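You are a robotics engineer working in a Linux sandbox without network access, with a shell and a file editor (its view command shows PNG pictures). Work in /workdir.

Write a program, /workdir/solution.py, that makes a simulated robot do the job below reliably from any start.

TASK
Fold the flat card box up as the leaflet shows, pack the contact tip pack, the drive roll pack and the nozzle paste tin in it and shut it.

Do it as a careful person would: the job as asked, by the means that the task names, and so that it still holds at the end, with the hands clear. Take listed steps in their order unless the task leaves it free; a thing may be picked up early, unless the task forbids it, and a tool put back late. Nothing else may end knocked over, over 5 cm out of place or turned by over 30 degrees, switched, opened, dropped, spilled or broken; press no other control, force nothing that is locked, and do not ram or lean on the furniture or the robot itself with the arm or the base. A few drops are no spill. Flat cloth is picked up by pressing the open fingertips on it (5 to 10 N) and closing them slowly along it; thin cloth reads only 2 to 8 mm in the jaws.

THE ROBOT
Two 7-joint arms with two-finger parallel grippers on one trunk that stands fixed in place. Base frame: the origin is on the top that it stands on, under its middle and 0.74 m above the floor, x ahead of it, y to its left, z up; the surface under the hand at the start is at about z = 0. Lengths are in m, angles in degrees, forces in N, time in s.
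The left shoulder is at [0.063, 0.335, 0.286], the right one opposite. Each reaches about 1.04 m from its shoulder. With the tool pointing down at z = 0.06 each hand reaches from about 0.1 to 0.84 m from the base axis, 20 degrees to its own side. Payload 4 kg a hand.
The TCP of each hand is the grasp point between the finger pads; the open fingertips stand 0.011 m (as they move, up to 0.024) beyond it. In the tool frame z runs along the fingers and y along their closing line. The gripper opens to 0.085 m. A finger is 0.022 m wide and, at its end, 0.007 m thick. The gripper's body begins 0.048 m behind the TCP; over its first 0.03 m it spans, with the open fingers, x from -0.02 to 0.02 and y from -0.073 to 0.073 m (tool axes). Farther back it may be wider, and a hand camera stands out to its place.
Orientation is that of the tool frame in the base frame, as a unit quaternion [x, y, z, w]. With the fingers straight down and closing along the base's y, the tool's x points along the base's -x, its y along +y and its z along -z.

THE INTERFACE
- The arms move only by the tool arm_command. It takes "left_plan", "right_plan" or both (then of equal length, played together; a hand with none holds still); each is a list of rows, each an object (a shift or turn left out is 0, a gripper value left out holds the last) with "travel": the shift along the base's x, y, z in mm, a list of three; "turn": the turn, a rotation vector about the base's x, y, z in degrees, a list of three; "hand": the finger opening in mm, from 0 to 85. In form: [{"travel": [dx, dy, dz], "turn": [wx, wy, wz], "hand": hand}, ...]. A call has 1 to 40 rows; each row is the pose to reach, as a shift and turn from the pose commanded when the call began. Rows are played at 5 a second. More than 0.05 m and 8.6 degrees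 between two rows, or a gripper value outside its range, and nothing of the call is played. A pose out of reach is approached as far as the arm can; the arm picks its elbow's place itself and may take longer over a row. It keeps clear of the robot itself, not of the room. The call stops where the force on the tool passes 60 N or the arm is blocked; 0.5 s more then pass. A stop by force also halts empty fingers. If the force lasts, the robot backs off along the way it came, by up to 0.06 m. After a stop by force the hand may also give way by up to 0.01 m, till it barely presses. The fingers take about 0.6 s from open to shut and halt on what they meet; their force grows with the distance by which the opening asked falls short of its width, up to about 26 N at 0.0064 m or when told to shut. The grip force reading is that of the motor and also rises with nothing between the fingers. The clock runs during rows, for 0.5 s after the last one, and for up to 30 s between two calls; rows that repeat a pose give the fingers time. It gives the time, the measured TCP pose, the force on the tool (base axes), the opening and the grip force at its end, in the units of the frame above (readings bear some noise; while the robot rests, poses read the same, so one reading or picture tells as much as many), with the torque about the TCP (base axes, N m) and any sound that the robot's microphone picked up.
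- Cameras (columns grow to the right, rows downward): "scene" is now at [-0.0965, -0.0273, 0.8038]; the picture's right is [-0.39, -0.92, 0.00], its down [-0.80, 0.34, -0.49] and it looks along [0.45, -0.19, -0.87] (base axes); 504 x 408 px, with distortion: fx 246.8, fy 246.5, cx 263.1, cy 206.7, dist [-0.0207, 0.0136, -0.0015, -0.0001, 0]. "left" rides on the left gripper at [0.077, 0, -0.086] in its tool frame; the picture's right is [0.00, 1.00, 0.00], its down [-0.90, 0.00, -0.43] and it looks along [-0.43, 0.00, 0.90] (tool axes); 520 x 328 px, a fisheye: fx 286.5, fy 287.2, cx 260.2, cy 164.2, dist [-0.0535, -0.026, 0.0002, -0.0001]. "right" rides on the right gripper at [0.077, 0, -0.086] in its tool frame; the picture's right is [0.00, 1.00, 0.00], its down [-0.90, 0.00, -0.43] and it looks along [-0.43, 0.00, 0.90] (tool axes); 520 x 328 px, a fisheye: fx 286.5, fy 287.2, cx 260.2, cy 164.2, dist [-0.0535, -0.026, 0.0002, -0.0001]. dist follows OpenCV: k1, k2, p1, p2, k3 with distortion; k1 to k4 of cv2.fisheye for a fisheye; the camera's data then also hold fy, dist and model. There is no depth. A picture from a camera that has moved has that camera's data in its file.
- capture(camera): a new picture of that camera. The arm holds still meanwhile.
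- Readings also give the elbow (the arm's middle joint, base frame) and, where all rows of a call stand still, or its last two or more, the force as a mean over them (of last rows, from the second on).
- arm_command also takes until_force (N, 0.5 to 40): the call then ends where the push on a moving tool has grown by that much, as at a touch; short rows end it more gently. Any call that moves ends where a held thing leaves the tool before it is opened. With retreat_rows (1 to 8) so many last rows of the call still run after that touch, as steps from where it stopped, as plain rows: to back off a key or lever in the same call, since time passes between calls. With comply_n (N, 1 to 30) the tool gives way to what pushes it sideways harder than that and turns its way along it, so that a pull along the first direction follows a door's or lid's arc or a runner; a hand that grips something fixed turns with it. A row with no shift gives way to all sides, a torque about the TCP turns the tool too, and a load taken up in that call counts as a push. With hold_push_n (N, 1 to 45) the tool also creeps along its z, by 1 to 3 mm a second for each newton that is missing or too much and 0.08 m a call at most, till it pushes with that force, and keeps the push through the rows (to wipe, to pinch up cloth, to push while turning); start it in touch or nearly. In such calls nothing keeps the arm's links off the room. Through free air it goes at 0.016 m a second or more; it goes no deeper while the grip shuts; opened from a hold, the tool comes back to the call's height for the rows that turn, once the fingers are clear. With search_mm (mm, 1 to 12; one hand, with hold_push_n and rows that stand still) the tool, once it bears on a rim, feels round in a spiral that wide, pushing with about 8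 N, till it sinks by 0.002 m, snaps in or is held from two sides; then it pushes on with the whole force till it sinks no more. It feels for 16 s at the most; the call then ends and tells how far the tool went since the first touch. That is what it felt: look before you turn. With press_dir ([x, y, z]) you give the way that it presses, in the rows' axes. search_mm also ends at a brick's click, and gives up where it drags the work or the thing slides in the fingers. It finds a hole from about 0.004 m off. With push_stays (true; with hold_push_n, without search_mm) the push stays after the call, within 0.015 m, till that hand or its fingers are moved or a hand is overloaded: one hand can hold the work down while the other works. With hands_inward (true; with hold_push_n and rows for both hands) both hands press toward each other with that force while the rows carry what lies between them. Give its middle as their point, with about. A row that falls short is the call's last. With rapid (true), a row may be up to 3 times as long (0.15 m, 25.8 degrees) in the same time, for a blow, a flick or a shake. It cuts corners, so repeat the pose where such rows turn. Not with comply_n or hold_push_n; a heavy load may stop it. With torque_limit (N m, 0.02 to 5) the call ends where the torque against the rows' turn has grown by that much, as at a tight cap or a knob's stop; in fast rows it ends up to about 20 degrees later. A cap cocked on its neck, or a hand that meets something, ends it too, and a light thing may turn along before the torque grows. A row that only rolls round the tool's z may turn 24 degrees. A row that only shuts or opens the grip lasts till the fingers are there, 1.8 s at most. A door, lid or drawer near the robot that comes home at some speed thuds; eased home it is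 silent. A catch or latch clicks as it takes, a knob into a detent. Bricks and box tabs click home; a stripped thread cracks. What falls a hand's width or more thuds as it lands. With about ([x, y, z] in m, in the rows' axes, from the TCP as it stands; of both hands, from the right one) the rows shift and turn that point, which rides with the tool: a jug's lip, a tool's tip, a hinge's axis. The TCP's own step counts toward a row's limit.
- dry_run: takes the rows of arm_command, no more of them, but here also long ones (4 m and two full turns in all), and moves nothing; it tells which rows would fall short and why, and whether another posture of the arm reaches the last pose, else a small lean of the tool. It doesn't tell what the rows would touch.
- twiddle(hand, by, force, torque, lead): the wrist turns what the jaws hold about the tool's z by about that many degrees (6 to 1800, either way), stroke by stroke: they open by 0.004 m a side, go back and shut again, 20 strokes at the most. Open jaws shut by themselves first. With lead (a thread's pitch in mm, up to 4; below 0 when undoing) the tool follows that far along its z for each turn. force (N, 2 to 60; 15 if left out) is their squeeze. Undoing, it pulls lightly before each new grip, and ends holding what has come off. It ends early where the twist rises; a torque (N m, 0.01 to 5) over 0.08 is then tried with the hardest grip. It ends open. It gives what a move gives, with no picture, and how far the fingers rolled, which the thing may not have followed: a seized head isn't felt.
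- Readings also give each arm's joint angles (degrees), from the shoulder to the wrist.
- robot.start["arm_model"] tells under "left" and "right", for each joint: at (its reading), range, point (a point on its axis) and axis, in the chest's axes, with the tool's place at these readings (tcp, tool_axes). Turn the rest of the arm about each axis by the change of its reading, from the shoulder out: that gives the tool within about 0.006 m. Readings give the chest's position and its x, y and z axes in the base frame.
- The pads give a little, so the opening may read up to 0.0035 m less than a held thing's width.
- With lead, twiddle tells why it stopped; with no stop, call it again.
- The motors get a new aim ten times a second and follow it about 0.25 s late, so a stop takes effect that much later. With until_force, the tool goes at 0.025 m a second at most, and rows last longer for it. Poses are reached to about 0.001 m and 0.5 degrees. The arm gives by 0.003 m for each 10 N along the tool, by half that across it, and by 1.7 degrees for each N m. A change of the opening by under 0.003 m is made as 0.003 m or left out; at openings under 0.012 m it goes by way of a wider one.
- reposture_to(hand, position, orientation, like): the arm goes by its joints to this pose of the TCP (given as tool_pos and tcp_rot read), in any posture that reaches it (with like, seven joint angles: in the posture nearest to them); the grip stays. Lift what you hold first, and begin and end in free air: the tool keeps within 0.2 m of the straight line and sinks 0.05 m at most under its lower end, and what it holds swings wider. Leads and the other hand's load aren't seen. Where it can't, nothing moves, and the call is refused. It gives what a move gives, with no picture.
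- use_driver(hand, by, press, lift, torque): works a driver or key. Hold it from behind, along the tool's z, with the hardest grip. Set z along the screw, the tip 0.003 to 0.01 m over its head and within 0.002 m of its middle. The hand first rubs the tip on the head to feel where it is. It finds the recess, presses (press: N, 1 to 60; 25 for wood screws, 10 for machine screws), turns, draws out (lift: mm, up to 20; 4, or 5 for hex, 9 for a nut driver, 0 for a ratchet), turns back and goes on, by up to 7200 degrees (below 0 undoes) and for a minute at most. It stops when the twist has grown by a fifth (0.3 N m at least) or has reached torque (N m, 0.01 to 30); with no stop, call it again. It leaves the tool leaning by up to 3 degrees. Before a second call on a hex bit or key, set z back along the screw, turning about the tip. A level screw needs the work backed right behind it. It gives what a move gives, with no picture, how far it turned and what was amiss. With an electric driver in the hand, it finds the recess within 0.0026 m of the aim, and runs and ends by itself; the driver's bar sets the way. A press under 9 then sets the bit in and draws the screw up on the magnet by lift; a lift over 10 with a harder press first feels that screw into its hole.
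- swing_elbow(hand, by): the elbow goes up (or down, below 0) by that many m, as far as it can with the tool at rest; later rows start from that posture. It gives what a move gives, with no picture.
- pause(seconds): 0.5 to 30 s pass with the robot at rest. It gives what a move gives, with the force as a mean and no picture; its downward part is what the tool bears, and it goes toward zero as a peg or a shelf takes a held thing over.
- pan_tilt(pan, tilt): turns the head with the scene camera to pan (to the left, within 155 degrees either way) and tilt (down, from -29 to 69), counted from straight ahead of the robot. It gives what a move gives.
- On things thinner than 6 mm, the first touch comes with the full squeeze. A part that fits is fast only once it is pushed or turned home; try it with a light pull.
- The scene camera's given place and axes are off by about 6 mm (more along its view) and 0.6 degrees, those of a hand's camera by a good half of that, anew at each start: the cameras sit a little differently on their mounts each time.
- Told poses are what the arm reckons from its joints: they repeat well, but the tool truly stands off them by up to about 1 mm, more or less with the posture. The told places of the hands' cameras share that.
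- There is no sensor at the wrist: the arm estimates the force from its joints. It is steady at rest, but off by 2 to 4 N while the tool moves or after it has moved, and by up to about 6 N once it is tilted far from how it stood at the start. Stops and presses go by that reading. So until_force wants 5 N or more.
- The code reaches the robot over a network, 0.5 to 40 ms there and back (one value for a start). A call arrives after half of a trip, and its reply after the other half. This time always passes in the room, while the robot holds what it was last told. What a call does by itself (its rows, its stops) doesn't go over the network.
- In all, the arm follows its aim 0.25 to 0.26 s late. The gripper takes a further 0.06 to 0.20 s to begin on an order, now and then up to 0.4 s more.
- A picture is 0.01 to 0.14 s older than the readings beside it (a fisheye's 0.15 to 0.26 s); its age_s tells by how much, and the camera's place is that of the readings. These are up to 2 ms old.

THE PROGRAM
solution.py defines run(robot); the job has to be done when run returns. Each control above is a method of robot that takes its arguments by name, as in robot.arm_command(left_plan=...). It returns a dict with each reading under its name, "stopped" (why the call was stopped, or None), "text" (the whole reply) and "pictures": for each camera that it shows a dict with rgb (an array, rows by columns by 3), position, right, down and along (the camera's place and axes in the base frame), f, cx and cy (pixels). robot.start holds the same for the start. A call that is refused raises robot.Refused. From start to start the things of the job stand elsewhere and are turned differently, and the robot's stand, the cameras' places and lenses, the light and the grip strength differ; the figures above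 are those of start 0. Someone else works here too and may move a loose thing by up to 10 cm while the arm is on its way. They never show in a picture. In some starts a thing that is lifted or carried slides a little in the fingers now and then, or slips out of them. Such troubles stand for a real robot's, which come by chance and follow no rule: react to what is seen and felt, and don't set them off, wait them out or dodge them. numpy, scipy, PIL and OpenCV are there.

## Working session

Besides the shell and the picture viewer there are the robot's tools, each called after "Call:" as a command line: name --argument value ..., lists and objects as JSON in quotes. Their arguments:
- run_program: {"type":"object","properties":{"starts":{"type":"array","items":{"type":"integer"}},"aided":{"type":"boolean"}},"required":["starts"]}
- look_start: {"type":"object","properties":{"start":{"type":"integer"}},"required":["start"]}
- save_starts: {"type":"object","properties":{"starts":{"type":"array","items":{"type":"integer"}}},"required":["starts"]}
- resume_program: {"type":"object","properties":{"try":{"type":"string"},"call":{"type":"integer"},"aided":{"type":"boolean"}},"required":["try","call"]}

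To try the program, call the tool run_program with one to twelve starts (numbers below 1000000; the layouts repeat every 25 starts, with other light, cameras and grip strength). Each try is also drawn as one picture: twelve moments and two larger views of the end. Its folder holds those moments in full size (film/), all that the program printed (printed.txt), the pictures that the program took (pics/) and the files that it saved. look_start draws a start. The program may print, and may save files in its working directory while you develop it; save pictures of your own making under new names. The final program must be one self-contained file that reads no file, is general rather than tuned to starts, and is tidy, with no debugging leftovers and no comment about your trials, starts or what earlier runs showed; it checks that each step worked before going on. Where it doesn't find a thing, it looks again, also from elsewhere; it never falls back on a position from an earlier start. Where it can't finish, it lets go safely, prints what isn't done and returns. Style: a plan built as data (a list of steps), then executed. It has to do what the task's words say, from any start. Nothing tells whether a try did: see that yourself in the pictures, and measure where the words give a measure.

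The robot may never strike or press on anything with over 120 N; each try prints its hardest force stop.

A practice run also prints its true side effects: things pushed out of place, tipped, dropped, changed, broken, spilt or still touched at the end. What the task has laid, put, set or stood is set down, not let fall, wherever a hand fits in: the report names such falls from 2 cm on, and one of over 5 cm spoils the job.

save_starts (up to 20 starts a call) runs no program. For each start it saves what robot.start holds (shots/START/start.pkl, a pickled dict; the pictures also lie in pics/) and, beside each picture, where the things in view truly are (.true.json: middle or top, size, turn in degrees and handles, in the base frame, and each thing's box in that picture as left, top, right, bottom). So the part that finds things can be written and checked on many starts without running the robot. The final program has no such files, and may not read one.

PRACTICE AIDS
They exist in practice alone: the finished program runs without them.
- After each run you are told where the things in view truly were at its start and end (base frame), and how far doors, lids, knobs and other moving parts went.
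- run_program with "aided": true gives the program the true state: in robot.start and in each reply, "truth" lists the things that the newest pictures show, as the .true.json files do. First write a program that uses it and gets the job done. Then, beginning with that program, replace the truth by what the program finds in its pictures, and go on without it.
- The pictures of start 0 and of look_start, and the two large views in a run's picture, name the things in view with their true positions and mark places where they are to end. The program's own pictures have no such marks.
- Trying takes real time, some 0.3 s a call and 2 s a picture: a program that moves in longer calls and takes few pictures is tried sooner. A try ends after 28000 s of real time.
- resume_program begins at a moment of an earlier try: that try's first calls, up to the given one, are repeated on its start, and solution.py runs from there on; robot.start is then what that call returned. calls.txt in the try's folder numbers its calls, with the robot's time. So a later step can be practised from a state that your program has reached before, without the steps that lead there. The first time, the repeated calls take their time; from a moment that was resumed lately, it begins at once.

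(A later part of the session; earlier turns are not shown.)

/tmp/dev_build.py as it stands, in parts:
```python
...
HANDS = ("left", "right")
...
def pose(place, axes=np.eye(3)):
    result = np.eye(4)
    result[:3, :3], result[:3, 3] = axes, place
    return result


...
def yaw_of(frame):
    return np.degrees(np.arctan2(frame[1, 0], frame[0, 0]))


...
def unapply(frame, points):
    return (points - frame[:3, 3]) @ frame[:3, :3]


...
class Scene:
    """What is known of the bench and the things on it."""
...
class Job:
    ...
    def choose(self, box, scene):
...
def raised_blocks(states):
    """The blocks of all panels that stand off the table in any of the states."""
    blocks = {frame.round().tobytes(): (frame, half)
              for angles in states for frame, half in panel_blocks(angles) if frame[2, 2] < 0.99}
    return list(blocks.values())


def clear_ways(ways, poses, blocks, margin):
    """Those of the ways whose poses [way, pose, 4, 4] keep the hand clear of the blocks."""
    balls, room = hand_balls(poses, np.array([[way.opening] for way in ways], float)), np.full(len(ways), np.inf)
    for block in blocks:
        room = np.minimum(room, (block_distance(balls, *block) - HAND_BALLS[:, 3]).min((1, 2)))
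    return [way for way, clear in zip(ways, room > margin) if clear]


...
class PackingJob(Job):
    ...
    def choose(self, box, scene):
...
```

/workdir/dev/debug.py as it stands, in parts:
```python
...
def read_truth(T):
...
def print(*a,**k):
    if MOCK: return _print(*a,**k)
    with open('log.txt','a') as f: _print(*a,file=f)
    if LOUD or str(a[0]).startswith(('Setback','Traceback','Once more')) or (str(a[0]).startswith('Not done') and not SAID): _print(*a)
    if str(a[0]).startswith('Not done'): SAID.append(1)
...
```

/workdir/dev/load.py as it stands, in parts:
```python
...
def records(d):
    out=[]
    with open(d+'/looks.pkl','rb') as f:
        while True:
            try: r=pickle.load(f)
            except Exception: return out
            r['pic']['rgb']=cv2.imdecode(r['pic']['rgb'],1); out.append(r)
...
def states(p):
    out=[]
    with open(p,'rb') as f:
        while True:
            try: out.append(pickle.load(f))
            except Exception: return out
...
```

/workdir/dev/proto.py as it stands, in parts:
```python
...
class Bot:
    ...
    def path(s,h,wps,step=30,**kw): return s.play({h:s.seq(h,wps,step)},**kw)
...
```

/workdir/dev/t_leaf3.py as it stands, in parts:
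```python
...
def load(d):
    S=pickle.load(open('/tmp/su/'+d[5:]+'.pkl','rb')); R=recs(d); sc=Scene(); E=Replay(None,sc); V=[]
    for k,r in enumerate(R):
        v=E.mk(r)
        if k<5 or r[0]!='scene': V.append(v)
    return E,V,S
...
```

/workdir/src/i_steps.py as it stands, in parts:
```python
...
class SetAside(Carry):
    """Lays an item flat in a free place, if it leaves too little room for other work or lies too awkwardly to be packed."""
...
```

Call:
run_program --starts '[385943,134,7156,217,2026,5003]' --aided true

```text
start 385943: the program ran to its end; ended at 1452 s after 939 calls; force stops 0; side effects: none; picture: runs/107_start385943/film.png
truly, at the start (base frame, m): flat card box middle [0.095, -0.137, 0.002], turned -179.0 degrees; contact tip pack middle [0.225, 0.176, 0.009], turned 38.0 degrees; flat card box inside top [0.095, -0.138, 0.003], turned -179.0 degrees; drive roll pack middle [0.099, 0.143, 0.009], turned 174.0 degrees; nozzle paste tin middle [0.004, 0.205, 0.01], turned -13.0 degrees; flat card box left front ear middle [0.207, -0.033, 0.002], turned to -0.0 degrees (shut 90.0, open 0.0); flat card box left side middle [0.208, -0.136, 0.002], turned to -0.0 degrees (shut 90.0, open 0.0); flat card box wall top middle [0.094, -0.004, 0.002], turned to -0.0 degrees (shut 90.0, open 0.0); flat card box inner wall middle [0.093, 0.026, 0.002], turned to -0.0 degrees (shut 90.0, open 0.0); flat card box front wall middle [0.094, -0.033, 0.002], turned to -0.0 degrees (shut 90.0, open 0.0); flat card box left back ear middle [0.209, -0.238, 0.002], turned to 0.0 degrees (shut 90.0, open 0.0)
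truly, at the end (base frame, m): flat card box middle [0.215, -0.092, 0.002], turned -36.0 degrees; flat card box right lid wing middle [0.282, -0.137, 0.034], turned to 92.6 degrees (shut 90.0, open 0.0); flat card box right side middle [0.284, -0.143, 0.028], turned to 89.6 degrees (shut 90.0, open 0.0); flat card box lid middle [0.219, -0.086, 0.055], turned to 92.2 degrees (shut 90.0, open 0.0); flat card box wall top middle [0.171, -0.151, 0.055], turned to 81.3 degrees (shut 90.0, open 0.0); flat card box lid flap middle [0.176, -0.144, 0.033], turned to 87.5 degrees (shut 90.0, open 0.0); flat card box inner wall middle [0.173, -0.148, 0.029], turned to 97.8 degrees (shut 90.0, open 0.0); flat card box front wall middle [0.169, -0.154, 0.028], turned to 89.5 degrees (shut 90.0, open 0.0); flat card box back wall middle [0.261, -0.029, 0.028], turned to 87.7 degrees (shut 90.0, open 0.0); flat card box left side middle [0.145, -0.041, 0.028], turned to 91.2 degrees (shut 90.0, open 0.0)
truly, parts that move: flat card box left front ear turns from 90 (shut) to 0 (open) degrees: -0 at the start, -71.9 to 172 on the way, 89.6 at the end; flat card box left side turns from 90 (shut) to 0 (open) degrees: -0 at the start, -0 to 159 on the way, 91.2 at the end; flat card box wall top turns from 90 (shut) to 0 (open) degrees: -0 at the start, -0 to 92 on the way, 81.3 at the end; flat card box inner wall turns from 90 (shut) to 0 (open) degrees: -0 at the start, -0 to 110.3 on the way, 97.8 at the end; flat card box front wall turns from 90 (shut) to 0 (open) degrees: -0 at the start, -0.1 to 90.6 on the way, 89.5 at the end; flat card box left back ear turns from 90 (shut) to 0 (open) degrees: 0 at the start, -71.9 to 172 on the way, 91.2 at the end; flat card box left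 lid wing turns from 90 (shut) to 0 (open) degrees: 0 at the start, 0 to 159.3 on the way, 93.1 at the end; flat card box back wall turns from 90 (shut) to 0 (open) degrees: -0 at the start, -0.1 to 90.5 on the way, 87.7 at the end
Setback: the fingers did not close on the nozzle paste tin
Setback: DEV DROP drive roll pack
Setback: DEV DROP contact tip pack
Once more: set the nozzle paste tin aside
Setback: DEV DROP nozzle paste tin
Once more: set the nozzle paste tin aside
Once more: set the drive roll pack aside
Once more: set the contact tip pack aside

start 134: the program ran to its end; ended at 1172 s after 787 calls; force stops 0; side effects: none; picture: runs/107_start134/film.png
truly, at the start (base frame, m): flat card box middle [0.184, -0.057, 0.002], turned -174.0 degrees; contact tip pack middle [0.215, 0.224, 0.009], turned -176.0 degrees; flat card box inside top [0.184, -0.059, 0.003], turned -174.0 degrees; drive roll pack middle [0.036, 0.155, 0.009], turned 165.0 degrees; nozzle paste tin middle [0.269, 0.147, 0.01], turned -27.0 degrees; flat card box left side middle [0.297, -0.045, 0.002], turned to -0.0 degrees (shut 90.0, open 0.0); flat card box left back ear middle [0.308, -0.147, 0.002], turned to 0.0 degrees (shut 90.0, open 0.0); flat card box left front ear middle [0.285, 0.057, 0.002], turned to -0.0 degrees (shut 90.0, open 0.0); flat card box left lid wing middle [0.308, -0.249, 0.002], turned to 0.0 degrees (shut 90.0, open 0.0); flat card box back wall middle [0.195, -0.16, 0.002], turned to -0.0 degrees (shut 90.0, open 0.0); flat card box front wall middle [0.173, 0.045, 0.002], turned to -0.0 degrees (shut 90.0, open 0.0); flat card box wall top middle [0.17, 0.075, 0.002], turned to -0.0 degrees (shut 90.0, open 0.0);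 flat card box lid middle [0.206, -0.257, 0.002], turned to 0.0 degrees (shut 90.0, open 0.0); flat card box inner wall middle [0.167, 0.104, 0.002], turned to -0.0 degrees (shut 90.0, open 0.0)
truly, at the end (base frame, m): flat card box middle [0.231, -0.01, 0.002], turned 176.0 degrees; flat card box wall top middle [0.235, 0.063, 0.055], turned to 81.2 degrees (shut 90.0, open 0.0); flat card box front wall middle [0.236, 0.067, 0.028], turned to 89.5 degrees (shut 90.0, open 0.0); flat card box inner wall middle [0.235, 0.059, 0.029], turned to 97.9 degrees (shut 90.0, open 0.0); flat card box lid flap middle [0.235, 0.055, 0.033], turned to 87.4 degrees (shut 90.0, open 0.0); flat card box left side middle [0.317, -0.016, 0.028], turned to 90.8 degrees (shut 90.0, open 0.0); flat card box lid middle [0.23, -0.017, 0.055], turned to 92.3 degrees (shut 90.0, open 0.0); flat card box back wall middle [0.226, -0.088, 0.028], turned to 87.7 degrees (shut 90.0, open 0.0); flat card box right side middle [0.145, -0.005, 0.028], turned to 90.8 degrees (shut 90.0, open 0.0)
truly, parts that move: flat card box left side turns from 90 (shut) to 0 (open) degrees: -0 at the start, -0 to 159.3 on the way, 90.8 at the end; flat card box left back ear turns from 90 (shut) to 0 (open) degrees: 0 at the start, -73.1 to 172 on the way, 90.3 at the end; flat card box left front ear turns from 90 (shut) to 0 (open) degrees: -0 at the start, -73.1 to 172 on the way, 89.6 at the end; flat card box left lid wing turns from 90 (shut) to 0 (open) degrees: 0 at the start, 0 to 158.8 on the way, 93 at the end; flat card box back wall turns from 90 (shut) to 0 (open) degrees: -0 at the start, -0.3 to 90.5 on the way, 87.7 at the end; flat card box front wall turns from 90 (shut) to 0 (open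) degrees: -0 at the start, -0.1 to 90.5 on the way, 89.5 at the end; flat card box wall top turns from 90 (shut) to 0 (open) degrees: -0 at the start, -0 to 98.3 on the way, 81.2 at the end; flat card box lid turns from 90 (shut) to 0 (open) degrees: 0 at the start, -0.3 to 92.4 on the way, 92.3 at the end
Setback: DEV DROP contact tip pack
Once more: pack the contact tip pack
Setback: DEV DROP drive roll pack
Once more: pack the drive roll pack
Setback: DEV DROP nozzle paste tin
Once more: pack the nozzle paste tin

start 7156: the program ran to its end; ended at 1177 s after 785 calls; force stops 0; side effects: none; picture: runs/107_start7156/film.png
truly, at the start (base frame, m): flat card box middle [0.294, -0.431, 0.002], turned 17.0 degrees; contact tip pack middle [0.444, -0.634, 0.009], turned -123.0 degrees; flat card box inside top [0.294, -0.43, 0.003], turned 17.0 degrees; drive roll pack middle [0.516, -0.5, 0.009], turned -87.0 degrees; nozzle paste tin middle [0.558, -0.682, 0.01], turned -128.0 degrees; leaflet middle [0.455, -0.09, 0.133], turned -63.0 degrees; flat card box front wall middle [0.325, -0.53, 0.002], turned to -0.0 degrees (shut 90.0, open 0.0); flat card box wall top middle [0.333, -0.559, 0.002], turned to -0.0 degrees (shut 90.0, open 0.0); flat card box inner wall middle [0.342, -0.587, 0.002], turned to -0.0 degrees (shut 90.0, open 0.0); flat card box right front ear middle [0.432, -0.496, 0.002], turned to -0.0 degrees (shut 90.0, open 0.0); flat card box left front ear middle [0.216, -0.563, 0.002], turned to -0.0 degrees (shut 90.0, open 0.0); flat card box right side middle [0.402, -0.398, 0.002], turned to -0.0 degrees (shut 90.0, open 0.0); flat card box left side middle [0.186, -0.465, 0.002], turned to -0.0 degrees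 (shut 90.0, open 0.0); flat card box right lid wing middle [0.332, -0.206, 0.002], turned to 0.0 degrees (shut 90.0, open 0.0); flat card box back wall middle [0.264, -0.333, 0.002], turned to -0.0 degrees (shut 90.0, open 0.0); flat card box right back ear middle [0.372, -0.3, 0.002], turned to 0.0 degrees (shut 90.0, open 0.0)
truly, at the end (base frame, m): leaflet middle [0.455, -0.09, 0.133], turned -63.0 degrees; flat card box left side middle [0.236, -0.384, 0.028], turned to 91.0 degrees (shut 90.0, open 0.0); flat card box left lid wing middle [0.237, -0.378, 0.033], turned to 93.3 degrees (shut 90.0, open 0.0)
truly, parts that move: flat card box front wall turns from 90 (shut) to 0 (open) degrees: -0 at the start, -0.1 to 90.5 on the way, 89.5 at the end; flat card box wall top turns from 90 (shut) to 0 (open) degrees: -0 at the start, -0 to 97.8 on the way, 81 at the end; flat card box inner wall turns from 90 (shut) to 0 (open) degrees: -0 at the start, -0 to 108.7 on the way, 98.1 at the end; flat card box right front ear turns from 90 (shut) to 0 (open) degrees: -0 at the start, -71 to 172 on the way, 89.6 at the end; flat card box left front ear turns from 90 (shut) to 0 (open) degrees: -0 at the start, -77.1 to 172 on the way, 89.6 at the end; flat card box right side turns from 90 (shut) to 0 (open) degrees: -0 at the start, -0 to 158.7 on the way, 89.8 at the end; flat card box left side turns from 90 (shut) to 0 (open) degrees: -0 at the start, -0 to 160.6 on the way, 91 at the end; flat card box right lid wing turns from 90 (shut) to 0 (open) degrees: 0 at the start, 0 to 158.3 on the way, 92.5 at the end
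Setback: the contact tip pack is not where it was
Once more: pack the contact tip pack
Setback: DEV DROP contact tip pack
Once more: pack the contact tip pack
Setback: DEV DROP drive roll pack
Once more: pack the drive roll pack
Setback: DEV DROP nozzle paste tin
Once more: pack the nozzle paste tin

start 217: the program ran to its end; ended at 1355 s after 912 calls; force stops 0; side effects: none; picture: runs/107_start217/film.png
truly, at the start (base frame, m): flat card box middle [0.172, -0.17, 0.002], turned 162.0 degrees; contact tip pack middle [0.203, 0.308, 0.009], turned 42.0 degrees; flat card box inside top [0.171, -0.171, 0.003], turned 162.0 degrees; drive roll pack middle [0.208, 0.163, 0.009], turned -157.0 degrees; nozzle paste tin middle [0.037, 0.095, 0.01], turned -129.0 degrees; flat card box left front ear middle [0.311, -0.108, 0.002], turned to -0.0 degrees (shut 90.0, open 0.0); flat card box inner wall middle [0.223, -0.015, 0.002], turned to -0.0 degrees (shut 90.0, open 0.0); flat card box wall top middle [0.214, -0.043, 0.002], turned to -0.0 degrees (shut 90.0, open 0.0); flat card box front wall middle [0.204, -0.072, 0.002], turned to -0.0 degrees (shut 90.0, open 0.0); flat card box left side middle [0.279, -0.206, 0.002], turned to -0.0 degrees (shut 90.0, open 0.0); flat card box right front ear middle [0.097, -0.037, 0.002], turned to -0.0 degrees (shut 90.0, open 0.0); flat card box left back ear middle [0.246, -0.303, 0.002], turned to 0.0 degrees (shut 90.0, open 0.0); flat card box right side middle [0.064, -0.134, 0.002], turned to -0.0 degrees (shut 90.0, open 0.0); flat card box back wall middle [0.139, -0.268, 0.002], turned to -0.0 degrees (shut 90.0, open 0.0)
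truly, at the end (base frame, m): flat card box middle [0.219, 0.0, 0.002], turned 179.0 degrees; contact tip pack middle [0.251, 0.025, 0.012], turned 89.0 degrees; flat card box inside top [0.219, -0.002, 0.003], turned 179.0 degrees; drive roll pack middle [0.242, 0.157, 0.02], turned -159.0 degrees; nozzle paste tin middle [0.037, 0.095, 0.01], turned -129.0 degrees; flat card box wall top middle [0.22, 0.073, 0.055], turned to 80.4 degrees (shut 90.0, open 0.0); flat card box inner wall middle [0.22, 0.069, 0.03], turned to 98.8 degrees (shut 90.0, open 0.0); flat card box left side middle [0.306, -0.001, 0.028], turned to 90.6 degrees (shut 90.0, open 0.0); flat card box front wall middle [0.22, 0.077, 0.028], turned to 89.6 degrees (shut 90.0, open 0.0); flat card box left back ear middle [0.275, -0.073, 0.028], turned to 91.7 degrees (shut 90.0, open 0.0); flat card box right side middle [0.133, 0.001, 0.028], turned to 91.2 degrees (shut 90.0, open 0.0); flat card box right back ear middle [0.162, -0.072, 0.027], turned to 91.0 degrees (shut 90.0, open 0.0); flat card box back wall middle [0.218, -0.103, 0.005], turned to 6.7 degrees (shut 90.0, open 0.0); flat card box left lid wing middle [0.298, -0.195, 0.05], turned to 92.5 degrees (shut 90.0, open 0.0); flat card box lid middle [0.217, -0.198, 0.03], turned to 11.4 degrees (shut 90.0, open 0.0); flat card box right lid wing middle [0.136, -0.194, 0.05], turned to 92.6 degrees (shut 90.0, open 0.0)
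truly, parts that move: flat card box left front ear turns from 90 (shut) to 0 (open) degrees: -0 at the start, -73.1 to 172 on the way, 89.6 at the end; flat card box inner wall turns from 90 (shut) to 0 (open) degrees: -0 at the start, -0 to 109.3 on the way, 98.8 at the end; flat card box wall top turns from 90 (shut) to 0 (open) degrees: -0 at the start, -0.1 to 92.5 on the way, 80.4 at the end; flat card box front wall turns from 90 (shut) to 0 (open) degrees: -0 at the start, -0 to 90.6 on the way, 89.6 at the end; flat card box left side turns from 90 (shut) to 0 (open) degrees: -0 at the start, -0 to 159.3 on the way, 90.6 at the end; flat card box right front ear turns from 90 (shut) to 0 (open) degrees: -0 at the start, -71.9 to 172.1 on the way, 89.6 at the end; flat card box left back ear turns from 90 (shut) to 0 (open) degrees: 0 at the start, -73 to 172.1 on the way, 91.7 at the end; flat card box right side turns from 90 (shut) to 0 (open) degrees: -0 at the start, -0 to 159 on the way, 91.2 at the end
Setback: DEV DROP contact tip pack
Once more: pack the contact tip pack
Setback: DEV DROP drive roll pack
Setback: the hands cannot get into place to pack the drive roll pack
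Setback: the hands cannot get into place to pack the drive roll pack
Setback: the hands cannot get into place to pack the drive roll pack
Setback: the hands cannot get into place to pack the drive roll pack
Setback: the hands cannot get into place to pack the drive roll pack
Setback: the hands cannot get into place to pack the drive roll pack
Setback: the hands cannot get into place to pack the drive roll pack
Setback: the hands cannot get into place to pack the drive roll pack
Not done: pack the drive roll pack

start 2026: the program ran to its end; ended at 1408 s after 913 calls; force stops 1, the hardest at 60 N; side effects: none; picture: runs/107_start2026/film.png
truly, at the start (base frame, m): flat card box middle [0.166, 0.147, 0.002], turned 174.0 degrees; contact tip pack middle [0.255, 0.374, 0.009], turned -73.0 degrees; flat card box inside top [0.166, 0.146, 0.003], turned 174.0 degrees; drive roll pack middle [0.205, 0.482, 0.009], turned -174.0 degrees; nozzle paste tin middle [0.211, 0.615, 0.01], turned 180.0 degrees; flat card box left back ear middle [0.268, 0.034, 0.002], turned to 0.0 degrees (shut 90.0, open 0.0); flat card box left side middle [0.278, 0.136, 0.002], turned to -0.0 degrees (shut 90.0, open 0.0); flat card box left lid wing middle [0.247, -0.066, 0.002], turned to 0.0 degrees (shut 90.0, open 0.0); flat card box left front ear middle [0.288, 0.238, 0.002], turned to -0.0 degrees (shut 90.0, open 0.0); flat card box back wall middle [0.155, 0.045, 0.002], turned to -0.0 degrees (shut 90.0, open 0.0); flat card box lid middle [0.145, -0.053, 0.002], turned to 0.0 degrees (shut 90.0, open 0.0); flat card box front wall middle [0.176, 0.25, 0.002], turned to -0.0 degrees (shut 90.0, open 0.0); flat card box wall top middle [0.179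, 0.28, 0.002], turned to -0.0 degrees (shut 90.0, open 0.0); flat card box lid flap middle [0.136, -0.146, 0.002], turned to 0.0 degrees (shut 90.0, open 0.0); flat card box inner wall middle [0.182, 0.309, 0.002], turned to -0.0 degrees (shut 90.0, open 0.0); flat card box right back ear middle [0.043, 0.057, 0.002], turned to 0.0 degrees (shut 90.0, open 0.0)
truly, at the end (base frame, m): flat card box middle [0.2, 0.112, 0.002], turned -133.0 degrees; flat card box back wall middle [0.256, 0.058, 0.028], turned to 87.7 degrees (shut 90.0, open 0.0); flat card box lid middle [0.205, 0.107, 0.054], turned to 92.3 degrees (shut 90.0, open 0.0); flat card box left lid wing middle [0.258, 0.168, 0.034], turned to 92.6 degrees (shut 90.0, open 0.0); flat card box left side middle [0.259, 0.175, 0.028], turned to 89.9 degrees (shut 90.0, open 0.0); flat card box right lid wing middle [0.147, 0.05, 0.034], turned to 92.7 degrees (shut 90.0, open 0.0); flat card box right side middle [0.14, 0.049, 0.028], turned to 90.1 degrees (shut 90.0, open 0.0)
truly, parts that move: flat card box left back ear turns from 90 (shut) to 0 (open) degrees: 0 at the start, -76 to 172.1 on the way, 90.5 at the end; flat card box left side turns from 90 (shut) to 0 (open) degrees: -0 at the start, -0 to 160.3 on the way, 89.9 at the end; flat card box left lid wing turns from 90 (shut) to 0 (open) degrees: 0 at the start, 0 to 158 on the way, 92.6 at the end; flat card box left front ear turns from 90 (shut) to 0 (open) degrees: -0 at the start, -76.1 to 172.1 on the way, 89.6 at the end; flat card box back wall turns from 90 (shut) to 0 (open) degrees: -0 at the start, -0.1 to 90.6 on the way, 87.7 at the end; flat card box lid turns from 90 (shut) to 0 (open) degrees: 0 at the start, -0.3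 to 92.6 on the way, 92.3 at the end; flat card box front wall turns from 90 (shut) to 0 (open) degrees: -0 at the start, -0.2 to 90.5 on the way, 89.5 at the end; flat card box wall top turns from 90 (shut) to 0 (open) degrees: -0 at the start, -0.1 to 98.2 on the way, 80.7 at the end
Setback: the arm stopped in row 6 (right hand): the force on the tool passed its limit at 60 N (the readings are from after the stop); the commanded pose is now the measured one
Setback: the box is not where it was
Setback: the fingers did not close on the contact tip pack
Setback: the contact tip pack is not where it was
Once more: set the contact tip pack aside
Setback: DEV DROP contact tip pack
Once more: set the contact tip pack aside
Once more: pack the contact tip pack
Setback: DEV DROP drive roll pack
Once more: pack the drive roll pack
Setback: DEV DROP nozzle paste tin
Once more: pack the nozzle paste tin

start 5003: the program ran to its end; ended at 1207 s after 792 calls; force stops 0; side effects: none; picture: runs/107_start5003/film.png
truly, at the start (base frame, m): flat card box middle [0.212, -0.255, 0.002], turned 54.0 degrees; contact tip pack middle [0.249, -0.542, 0.009], turned 168.0 degrees; flat card box inside top [0.211, -0.254, 0.003], turned 54.0 degrees; drive roll pack middle [0.441, -0.374, 0.009], turned 118.0 degrees; nozzle paste tin middle [0.384, -0.522, 0.01], turned 131.0 degrees; leaflet middle [0.496, -0.1, 0.133], turned -51.0 degrees; flat card box inner wall middle [0.344, -0.35, 0.002], turned to -0.0 degrees (shut 90.0, open 0.0); flat card box wall top middle [0.32, -0.333, 0.002], turned to -0.0 degrees (shut 90.0, open 0.0); flat card box right side middle [0.278, -0.163, 0.002], turned to -0.0 degrees (shut 90.0, open 0.0); flat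 card box left front ear middle [0.229, -0.406, 0.002], turned to -0.0 degrees (shut 90.0, open 0.0); flat card box right front ear middle [0.361, -0.223, 0.002], turned to -0.0 degrees (shut 90.0, open 0.0); flat card box front wall middle [0.296, -0.315, 0.002], turned to -0.0 degrees (shut 90.0, open 0.0); flat card box right back ear middle [0.195, -0.103, 0.002], turned to 0.0 degrees (shut 90.0, open 0.0); flat card box right lid wing middle [0.106, -0.052, 0.002], turned to 0.0 degrees (shut 90.0, open 0.0); flat card box left side middle [0.146, -0.347, 0.002], turned to -0.0 degrees (shut 90.0, open 0.0); flat card box back wall middle [0.128, -0.194, 0.002], turned to -0.0 degrees (shut 90.0, open 0.0)
truly, at the end (base frame, m): flat card box middle [0.342, -0.415, 0.002], turned 115.0 degrees; flat card box left lid wing middle [0.374, -0.49, 0.033], turned to 92.6 degrees (shut 90.0, open 0.0); flat card box left side middle [0.379, -0.493, 0.028], turned to 90.2 degrees (shut 90.0, open 0.0); flat card box left back ear middle [0.301, -0.498, 0.028], turned to 90.4 degrees (shut 90.0, open 0.0); flat card box lid middle [0.336, -0.418, 0.054], turned to 93.0 degrees (shut 90.0, open 0.0); flat card box wall top middle [0.409, -0.383, 0.055], turned to 81.4 degrees (shut 90.0, open 0.0); flat card box back wall middle [0.272, -0.448, 0.028], turned to 87.7 degrees (shut 90.0, open 0.0); flat card box inner wall middle [0.405, -0.385, 0.029], turned to 97.7 degrees (shut 90.0, open 0.0); flat card box front wall middle [0.412, -0.382, 0.028], turned to 89.5 degrees (shut 90.0, open 0.0); leaflet middle [0.496, -0.1, 0.133], turned -51.0 degrees; flat card box right side middle [0.305, -0.336, 0.028], turned to 89.8 degrees (shut 90.0, open 0.0)
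truly, parts that move: flat card box inner wall turns from 90 (shut) to 0 (open) degrees: -0 at the start, -0 to 109.1 on the way, 97.7 at the end; flat card box wall top turns from 90 (shut) to 0 (open) degrees: -0 at the start, -0 to 96.8 on the way, 81.4 at the end; flat card box right side turns from 90 (shut) to 0 (open) degrees: -0 at the start, -0 to 160.4 on the way, 89.8 at the end; flat card box left front ear turns from 90 (shut) to 0 (open) degrees: -0 at the start, -71.7 to 172 on the way, 89.6 at the end; flat card box right front ear turns from 90 (shut) to 0 (open) degrees: -0 at the start, -76.4 to 172 on the way, 89.6 at the end; flat card box front wall turns from 90 (shut) to 0 (open) degrees: -0 at the start, -0 to 90.5 on the way, 89.5 at the end; flat card box right back ear turns from 90 (shut) to 0 (open) degrees: 0 at the start, -76.4 to 172 on the way, 90.2 at the end; flat card box right lid wing turns from 90 (shut) to 0 (open) degrees: 0 at the start, 0 to 159.1 on the way, 93.4 at the end
Setback: DEV DROP contact tip pack
Once more: pack the contact tip pack
Setback: DEV DROP drive roll pack
Once more: pack the drive roll pack
Setback: DEV DROP nozzle paste tin
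Once more: pack the nozzle paste tin
```

```bash
cd /workdir; grep -v "stride" runs/107_start217/log.txt | cut -c1-160 | sed -n '/DEV DROP drive/,$p' | head -24; echo; grep -n -B14 -A14 "passed its limit" runs/107_start2026/log.txt | cut -c1-200 | head -60; grep -c EDGE runs/107_*/log.txt
```

```text
Setback: DEV DROP drive roll pack
  items 58 dri 22.4/1 EDGE
Setback: the hands cannot get into place to pack the drive roll pack
  look 59 t1031 4x1 m0.97 sd1.9 err [-0.3 -0.5] 0.4
  look 60 t1036 1x1 m0.97 sd1.2 err [-0.4 -0.6] 0.3
  items 61 dri 22.3/-0 EDGE
  items 62 noz 1.0/0
Setback: the hands cannot get into place to pack the drive roll pack
  look 63 t1072 4x1 m0.97 sd1.8 err [-0.1 -0.4] 0.3
  look 64 t1077 1x1 m0.95 sd1.2 err [-0.2 -0.4] 0.4
  items 65 dri 22.4/-0 EDGE
  items 66 noz 1.1/0
Setback: the hands cannot get into place to pack the drive roll pack
  look 67 t1116 4x1 m0.97 sd1.8 err [-0.2 -0.5] 0.3
  look 68 t1120 1x1 m0.96 sd1.2 err [-0.2 -0.5] 0.4
  items 69 dri 22.3/-0 EDGE
  items 70 noz 1.0/0
Setback: the hands cannot get into place to pack the drive roll pack
  look 71 t1158 4x1 m0.97 sd1.8 err [-0.2 -0.4] 0.3
  look 72 t1163 1x1 m0.97 sd1.2 err [-0.2 -0.5] 0.4
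  items 73 dri 22.4/-0 EDGE
  items 74 noz 1.8/0
Setback: the hands cannot get into place to pack the drive roll pack
  look 75 t1201 4x1 m0.96 sd1.8 err [-0.  -0.4] 0.4

1-  items 0 dri 29.3/-69
2-  look 1 t16 4x1 m0.98 sd4.5 err [-3.6  3.5] -0.6
3-  look 2 t43 1x1 m0.97 sd3.1 err [-0.4 -0.4] 0.0
4-  look 3 t55 1x1 m0.97 sd1.3 err [-0.3  1.4] -0.1
5-  look 4 t64 1x1 m0.96 sd1.9 err [-0.3  0.9] 0.2
6-  look 5 t78 1x1 m0.96 sd1.3 err [ 0.3 -0.1] 0.2
7-  items 6 con 2.3/-2 dri 4.6/-4 noz 14.3/0
8-slide right 0.92 [-88. 198.] 0 DRAG
9-  look 7 t87 1x1 m0.97 sd1.3 err [0.6 0.2] 0.2
10-  look 8 t100 1x1 m0.96 sd1.5 err [-0.2  1.2] 0.4
11-slide right 0.92 [ 22. -66.] 0 DRAG
12-  look 9 t114 1x1 m0.96 sd1.1 err [-0.2  0.9] 0.5
13-   ! 118.1 stops so far: 1, the hardest at 60 N
14:   ! 118.1 stopped in row 6 (right hand): the force on the tool passed its limit at 60 N (the readings are from after the stop); the commanded pose is now the measured one
15:Setback: the arm stopped in row 6 (right hand): the force on the tool passed its limit at 60 N (the readings are from after the stop); the commanded pose is now the measured one
16-   ! 120.0 stops so far: 1, the hardest at 60 N
17-slide left 0.92 [ 22. -66.] 0 DRAG
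18-   ! 123.0 stops so far: 1, the hardest at 60 N
19-   ! 129.7 stops so far: 1, the hardest at 60 N
20-   ! 131.0 stops so far: 1, the hardest at 60 N
21-   ! 132.0 stops so far: 1, the hardest at 60 N
22-  look 10 t132 1x2 m0.95 sd1.5 err [-0.   0.9] 0.0
23-Setback: the box is not where it was
24-slide left 0.92 [  0. -44.] 0 DRAG
25-   ! 133.5 stops so far: 1, the hardest at 60 N
26-   ! 134.2 stops so far: 1, the hardest at 60 N
27-   ! 135.2 stops so far: 1, the hardest at 60 N
28-  look 11 t135 1x1 m0.97 sd1.4 err [-0.1  0.8] 0.0
29-   ! 136.4 stops so far: 1, the hardest at 60 N
runs/107_start134/log.txt:0
runs/107_start2026/log.txt:1
runs/107_start217/log.txt:9
runs/107_start385943/log.txt:0
runs/107_start5003/log.txt:0
runs/107_start7156/log.txt:0
```

```bash
cd /workdir; sed -n '/^def grasp_pose\|^def comes_from_above/,$p' src/g_ops.py; sed -n 300,313p src/g_ops.py; sed -n 1,60p src/d_plan.py
```

```text
def comes_from_above(hand_pose):
    """Whether the fingers close on a level line and the camera keeps off the bench."""
    x, y, z = hand_pose[2, :3]
    return x > -0.65 and abs(y) < 0.1 and z < -0.6


class PackingJob(Job):
    """Takes an item by one of the grasps from where it lies to one of some places, given in the box frame with their costs.

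    The pairs of hand and grasp that have been tried are dearer."""

    def __init__(self, name, places, grasps, tried, shape, scene):
        item, rise, self.tried = ITEMS[name], 80 * Z, tried
        self.room = replace(scene, items={other: frame for other, frame in scene.items.items() if other != name})

        def ways(frames, yaws, spare):
            frames = [(frame @ flat_pose(0, 0, yaw), cost) for (frame, cost), yaw in product(frames, yaws)]
            holds = {(span, lean): grasp(span, lean) for span, lean in grasps}
            return [Way(np.array([shifted(frame @ hold, rise), frame @ hold]), min(item.size[span] + spare, 85),
                        cost + abs(lean) / 100 + 0.1 * (1 - span), {"grasp": (span, lean), "width": item.size[span], "item": frame})
                    for (frame, cost), ((span, lean), hold) in product(frames, holds.items())]

        sides = (scene.place_of(name), scene.place_of(name) @ item.turned_over())
        picks = [way for spare, cost in ((24, 0), (12, 0.2))
                 for way in ways([(side, cost) for side in sides], range(0, 360, 30 if item.round else 180), spare)
                 if comes_from_above(way.poses[1])]
        places = ways(places, (0, 180), 8)
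        self.picks = {hand: rate(hand, picks, np.eye(4), self.room) for hand in HANDS}
        super().__init__(clear_ways(places, np.array([way.poses for way in places]), raised_blocks([shape]), -3), [], [shape],
                         hands=tuple(hand for hand in HANDS if self.picks[hand]))

    def choose(self, box, scene):
        best, blocks = Choice(), [(box @ frame, half) for frame, half in raised_blocks([scene.angles])]
        for hand in self.hands:
            picks = clear_ways(self.picks[hand], np.array([way.poses for way in self.picks[hand]]), blocks, 0)
            picks = {pick.detail["grasp"]: pick for pick in picks[::-1]}
            for place in rate(hand, self.works, box, self.room):
                pick = picks.get(place.detail["grasp"], Way(None))
                merit = min(place.merit, pick.merit + 0.4) + 0.1 * pick.merit - 0.1 * self.tried.count((hand, place.detail["grasp"]))
                if merit > best.merit and pick.hand:
                    best = Choice(replace(pick, detail={**pick.detail, "place": place}), None, merit)
        return best


def slide_by_wall(rig, hand, grip, start, goal):
    rig.move(hand, shifted(start @ grip, 62 * Z), start @ grip)
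    rig.grip(hand, 0)
    rig.move(hand, *[between(start, goal, share) @ grip for share in np.linspace(0, 1, 13)[1:]], step=15)
    rig.grip(hand, 30)
    rig.nudge(hand, 62 * Z)


def drag_flat(rig, hand, grip, start, goal):
    rig.move(hand, shifted(start @ grip, 6 * Z))
    rig.bear(hand, start @ grip, -16 * Z, 12)
    rig.nudge(hand, (goal - start)[:3, 3], step=8)
    rig.nudge(hand, 80 * Z)
    peek('in')
    rig.move(holder, tuck.at(0, 62, 0, 8), tuck.at(30, 75, 0, 12))
    peek('let go')
    press((83, 86, 88, 90, 92, 92), 4)
    peek('home')
    rig.wait(5)


def grasp(span, lean):
    """The pose of a hand that holds an item across its length (span 0) or width (span 1), in the item's frame."""
    axes = upright(X, X, lean)
    return flat_pose(0, 0, 90 - 90 * span) @ pose(vec(0, 0, 3 + 11 * abs(axes[2, 0])) + 8 * axes[:, 2] * vec(1, 1, 0), axes)


# ---------------------------------------------------------------- choosing postures and routes

@dataclass
class Way:
    """One way for a hand to do something: the poses that it passes, in the frame of the thing."""
    poses: np.ndarray
    opening: float = 0
    cost: float = 0
    detail: dict = field(default_factory=dict)
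    hand: str = None
    joints: np.ndarray = None
    merit: float = -9

    @property
    def toll(self):
        return self.cost + 0.15 * self.detail.get("failures", 0)


def rate(hand, ways, frame, scene):
    """Those of the ways that the hand can take, best first, each with its posture and merit."""
    if not ways:
        return []
    poses = frame @ np.array([way.poses for way in ways])
    opening = np.array([way.opening for way in ways], float)[:, None]
    span = norm(poses[..., :3, 3] - WRIST_TO_TIP * poses[..., :3, 2] - SHOULDER[hand])
    kept = np.flatnonzero((span.min(1) > 255) & (span.max(1) < 722))
    if not len(kept):
        return []
    room = (scene.distance(hand_balls(poses[kept], opening[kept])) - HAND_BALLS[:, 3]).min((1, 2))
    tips = poses[kept][..., :3, 3]
    room = np.minimum(room, np.where(tips[..., 2] < 2 * CARD, scene.inset(tips) - 10, np.inf).min(1))
    kept, room = kept[room > 6], room[room > 6]
    if not len(kept):
        return []
    joints, elbow, spare = inverse(hand, poses[kept])
    for k in range(1, joints.shape[1]):
        flipped = np.abs(joints[:, k, :, 0, 4] - joints[:, k - 1, :, 0, 4]) > 90
        joints[:, k] = np.where(flipped[..., None, None], joints[:, k, :, ::-1], joints[:, k])
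    margin = (np.minimum(joints - JOINT_LOW, JOINT_HIGH - joints) * vec(1, 1, 1, 3, 1, 1, 1)).min((1, 4))
    jump = np.abs(np.diff(joints[..., :5], axis=1, prepend=joints[:, :1, ..., :5])).max((1, 4))
    jump = np.maximum(jump, np.abs(np.diff(joints[..., 6], axis=1, prepend=joints[:, :1, ..., 6])).max(1) - 90)
    arm_room = (scene.distance(arm_balls(hand, poses[kept][:, :, None], elbow)) - ARM_RADIUS).min((1, 3))
    slack = np.minimum(np.minimum(margin / 25, (75 - jump) / 30), arm_room[..., None] / 40)
    slack = np.minimum(slack, np.minimum(np.minimum(room / 22, spare.min(1) / 45), 1)[:, None, None])
    twist = np.abs(joints[..., 4]).max(1)
    merit = np.where(slack > 0.28, slack - np.abs(SWIVELS)[:, None] / 250 - twist / 900, -9).reshape(len(kept), -1)
    joints = joints.reshape(joints.shape[:2] + (-1, 7))
    rated = [replace(ways[index], hand=hand, joints=joints[k, :, merit[k].argmax()], merit=merit[k].max() - ways[index].toll)
             for k, index in enumerate(kept) if merit[k].max() > -9]
    return sorted(rated, key=lambda way: -way.merit)


def best_single(ways, frame, scene, hands=HANDS):
    rated = [way for hand in hands for way in rate(hand, ways, frame, scene)[:1]]
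    return max(rated, key=lambda way: way.merit, default=None)


@dataclass
class Choice:
    work: Way = None
```

```bash
cd /workdir; awk '$0 ~ / 1(0[89]|1[0-9]|2[0-1])\.[0-9]/' runs/107_start2026/calls.txt | cut -c1-140 | head -20; python3 - <<'E'
import json,numpy as np
np.set_printoptions(precision=1,suppress=True,linewidth=170)
for l in open('runs/107_start2026/contact.txt'):
    r=json.loads(l)
    if 110<r['t']<121: print(r['t'],r['h'][0],np.array(r['aim'])[:3,3],np.array(r['m'])[:3,3],np.array(r['m'])[:3,2],np.array(r['F']),np.round(r['q']),r['stop'] and r['stop'][:30])
E
ls runs/107_start2026/pics/*.png | sed 's#.*/##' | sort -n | sed -n 16,34p | tr '\n' ' '
```

```text
60 112.2 s reposture_to
61 112.9 s arm_command
62 113.9 s pause
63 113.9 s capture
64 113.9 s capture
65 115.3 s arm_command
66 116.4 s arm_command
67 118.1 s arm_command
68 120.0 s arm_command
112.2 l [390. 330. 200.] [389.8 330.2 200.1] [-0. -0. -1.] [-0.6 -1.4  1.2] [  0.   9.   1. 113.  -0.  58.   1.] None
112.2 r [226.  -62.9  78. ] [226.3 -62.9  78.3] [ 0.  0. -1.] [0.2 0.1 1.5] [ 58.  21.   0. 128.  -0.  32. 115.] None
112.9 l [390. 330. 200.] [389.8 330.2 200.1] [-0. -0. -1.] [-0.8 -1.4  1. ] [  0.   9.   1. 113.  -0.  58.   1.] None
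112.9 r [226.  -62.9  78. ] [226.4 -62.9  78.4] [ 0.  0. -1.] [0.4 0.  1.5] [ 58.  21.   0. 128.  -0.  32. 115.] None
113.9 l [390. 330. 200.] [389.8 330.2 200.1] [-0. -0. -1.] [-0.7 -1.4  1.2] [  0.   9.   1. 113.  -0.  58.   1.] None
113.9 r [226.  -62.9  78. ] [226.4 -62.9  78.3] [ 0.  0. -1.] [0.3 0.  1.5] [ 58.  21.   0. 128.  -0.  32. 115.] None
115.3 l [390. 330. 200.] [389.9 330.3 200.2] [-0. -0. -1.] [-0.8 -1.3  1.1] [  0.   9.   1. 113.  -0.  58.   1.] None
115.3 r [226.1 -62.6   9. ] [226.4 -62.7   8.8] [ 0.  0. -1.] [0.1 0.  1.1] [ 58.  32.  -0. 131.   1.  17. 114.] None
116.4 l [390. 330. 200.] [389.9 330.2 200.1] [-0. -0. -1.] [-0.7 -1.4  1.2] [  0.   9.   1. 113.  -0.  58.   1.] None
116.4 r [225.  -64.5  -3.8] [225.6 -62.7   2.8] [ 0.  0. -1.] [-0.6  0.1 16.7] [ 58.  33.  -0. 132.   1.  15. 114.] None
118.1 l [390. 330. 200.] [389.9 330.2 200.1] [-0. -0. -1.] [-1.  -0.8  0.5] [  0.   9.   1. 113.  -0.  58.   1.] stopped in row 6 (right hand):
118.1 r [211.8   3.5  -3.8] [219.4 -33.3   3. ] [ 0. -0. -1.] [ 0.3 -1.   1.9] [ 62.  34.  -0. 127.   0.  19. 110.] stopped in row 6 (right hand):
120.0 l [389.9 330.2 200.1] [389.8 330.2 200.1] [-0. -0. -1.] [-1.  -0.8  0.6] [  0.   9.   1. 113.  -0.  58.   1.] None
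120.0 r [219.4 -33.3  80. ] [219.7 -33.1  80. ] [ 0.  0. -1.] [-0.3 -0.6  0.9] [ 60.  22.  -2. 124.   1.  34. 109.] None
052_scene.png 057_right.png 058_scene.png 066_right.png 067_scene.png 075_right.png 076_scene.png 087_left.png 088_scene.png 092_left.png 093_scene.png 099_left.png 100_scene.png 112_left.png 113_right.png 114_scene.png 131_left.png 132_right.png 133_scene.png 
```

```bash
cd /workdir; python3 - <<'E'
import cv2,numpy as np
d='runs/107_start2026/pics/'
ims=[cv2.resize(cv2.imread(d+n+'.png'),(520,360)) for n in('058_scene','067_scene','075_right','076_scene','087_left','088_scene')]
cv2.imwrite('pics/a.png',np.vstack([np.hstack(ims[:3]),np.hstack(ims[3:])]))
E
python3 - <<'E'
import sys; sys.path.insert(0,'/workdir/dev')
from load import *
R=records('/workdir/runs/107_start2026')
for r in R:
    if 6<=r['n']<=11 and r['cam']!='scene':
        T=read_truth(r['truth']); print(r['n'],r['reading']['clock'],T.get('box',np.eye(4))[:2,3],round(yaw_of(T.get('box',np.eye(4)))),'believed',r['scene']['box'][:2,3],{k[:3]:f[:2,3] for k,f in T['items'].items()})
sc=Scene(**R[20]['scene']); print(sc.leaflet[:2,3],yaw_of(sc.leaflet),sc.bench[:2,3],sc.bench_half)
E
```

```text
7 87.4 [166. 147.] 174 believed [165.7 147.2] {'con': array([255., 374.]), 'dri': array([205., 482.]), 'noz': array([211., 615.])}
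8 99.7 [230. -32.] 172 believed [233.3 -58.7] {'con': array([255., 374.]), 'dri': array([205., 482.]), 'noz': array([211., 615.])}
9 113.9 [230. -32.] 172 believed [230.  -33.2] {'con': array([255., 374.]), 'dri': array([205., 482.]), 'noz': array([211., 615.])}
10 132.0 [225.  -6.] 172 believed [230.1 -32.9] {'con': array([255., 374.]), 'dri': array([205., 482.])}
11 135.2 [225.  -6.] 172 believed [224.9  -6.9] {'con': array([255., 374.]), 'dri': array([205., 482.]), 'noz': array([211., 615.])}
[-144.2  272.4] 90.2126285623481 [-55. 149.] [691. 349.]
```

View /workdir/pics/a.png

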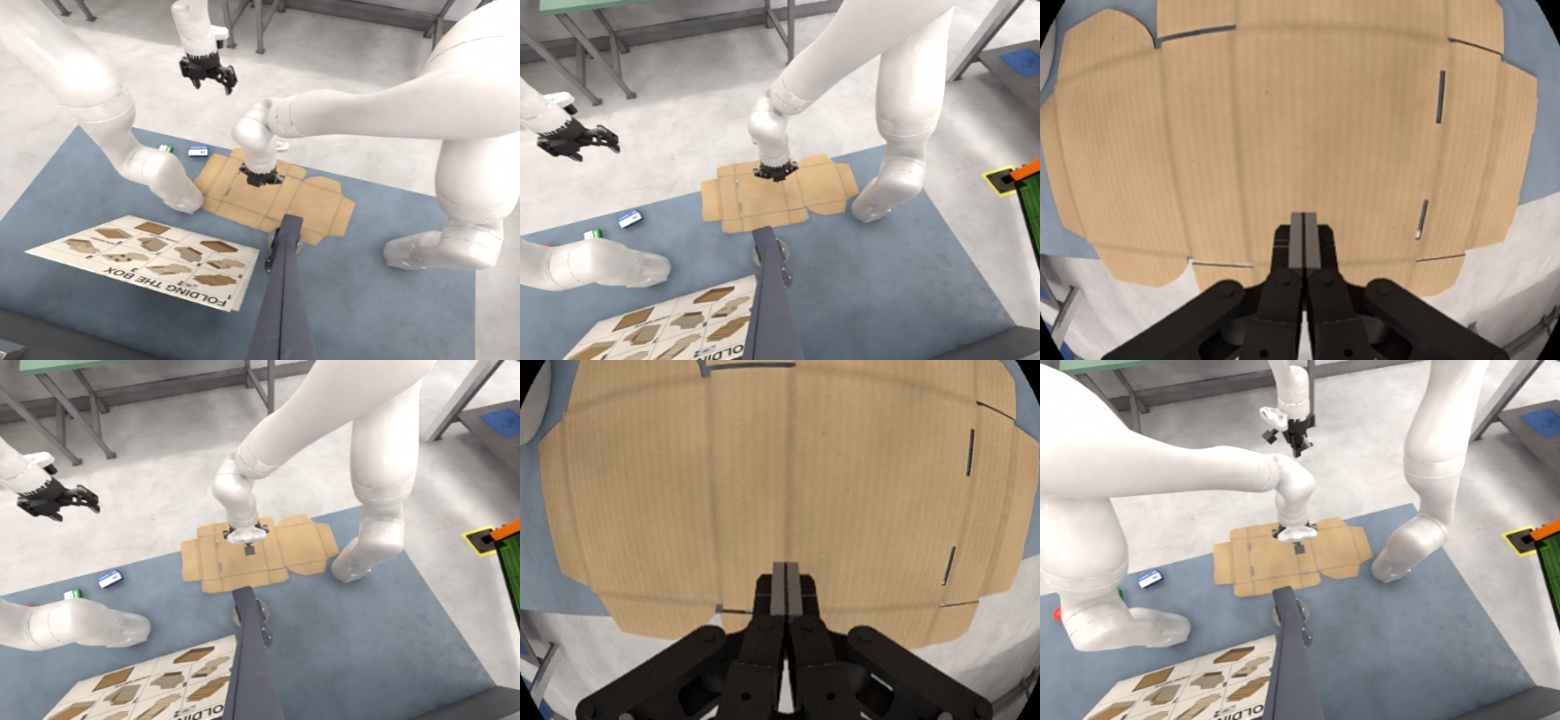

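```bash
cd /workdir; export OMP_NUM_THREADS=1 OPENBLAS_NUM_THREADS=1; for f in $(grep -l "passed its limit" runs/0[89]*/printed.txt runs/1*/printed.txt); do d=$(dirname $f); echo $d $(grep -B4 -m1 "passed its limit" $d/log.txt 2>/dev/null | grep -v "^   !" | grep -v look | tail -1 | cut -c1-80); done; cat runs/09[5-9]*/log.txt runs/10*/log.txt 2>/dev/null | grep -c DRAG
cat > /tmp/t.py <<'E'
import sys; sys.path.insert(0,'/workdir/dev')
from load import *
S=[]
with open('/workdir/runs/107_start217/states.pkl','rb') as f:
    while True:
        try: S.append(pickle.load(f))
        except EOFError: break
R=records('/workdir/runs/107_start217'); r=[r for r in R if r['n']==62][-1]
sc=Scene(); sc.__dict__.update(r['scene']); shape=S[-1]['shape']; name='drive roll pack'
print(sc.items.keys(),np.linalg.inv(sc.box)@sc.items[name])
job=SetAside(name).job(shape,sc); blocks=[(sc.box@frame,half) for frame,half in raised_blocks([sc.angles])]
for h in HANDS:
    P=job.picks[h]; print(h,[(p.detail['grasp'],round(p.merit,2),unapply(pose(np.zeros(3),sc.box[:3,:3]),p.poses[1][:3,2]).round(1).tolist()) for p in P])
    if P: print('  clear',[(p.detail['grasp'],round(p.merit,2)) for p in clear_ways(P,np.array([w.poses for w in P]),blocks,0)])
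print(job.choose(sc.box,sc).merit)
E
python3 /tmp/t.py; sed -n '/^def clear_ways/,/^def /p' src/*.py
```

```text
runs/107_start2026 slide right 0.92 [ 22. -66.] 0 DRAG
11
dict_keys(['drive roll pack']) [[  -0.9    0.    -0.4  -17.9]
 [  -0.4   -0.     0.9 -166.2]
 [   0.     1.     0.    20. ]
 [   0.     0.     0.     1. ]]
left [((0, 38), np.float64(0.31), [0.3, -0.7, -0.6]), ((0, 38), np.float64(0.11), [0.3, -0.7, -0.6])]
  clear []
right [((0, 38), np.float64(0.35), [0.3, -0.7, -0.6]), ((0, 38), np.float64(0.15), [0.3, -0.7, -0.6])]
  clear []
-9
def clear_ways(ways, poses, blocks, margin):
    """Those of the ways whose poses [way, pose, 4, 4] keep the hand clear of the blocks."""
    balls, room = hand_balls(poses, np.array([[way.opening] for way in ways], float)), np.full(len(ways), np.inf)
    for block in blocks:
        room = np.minimum(room, (block_distance(balls, *block) - HAND_BALLS[:, 3]).min((1, 2)))
    return [way for way, clear in zip(ways, room > margin) if clear]


def holding_ways(xs, ys, states, leans=(12, 26, 40)):
```

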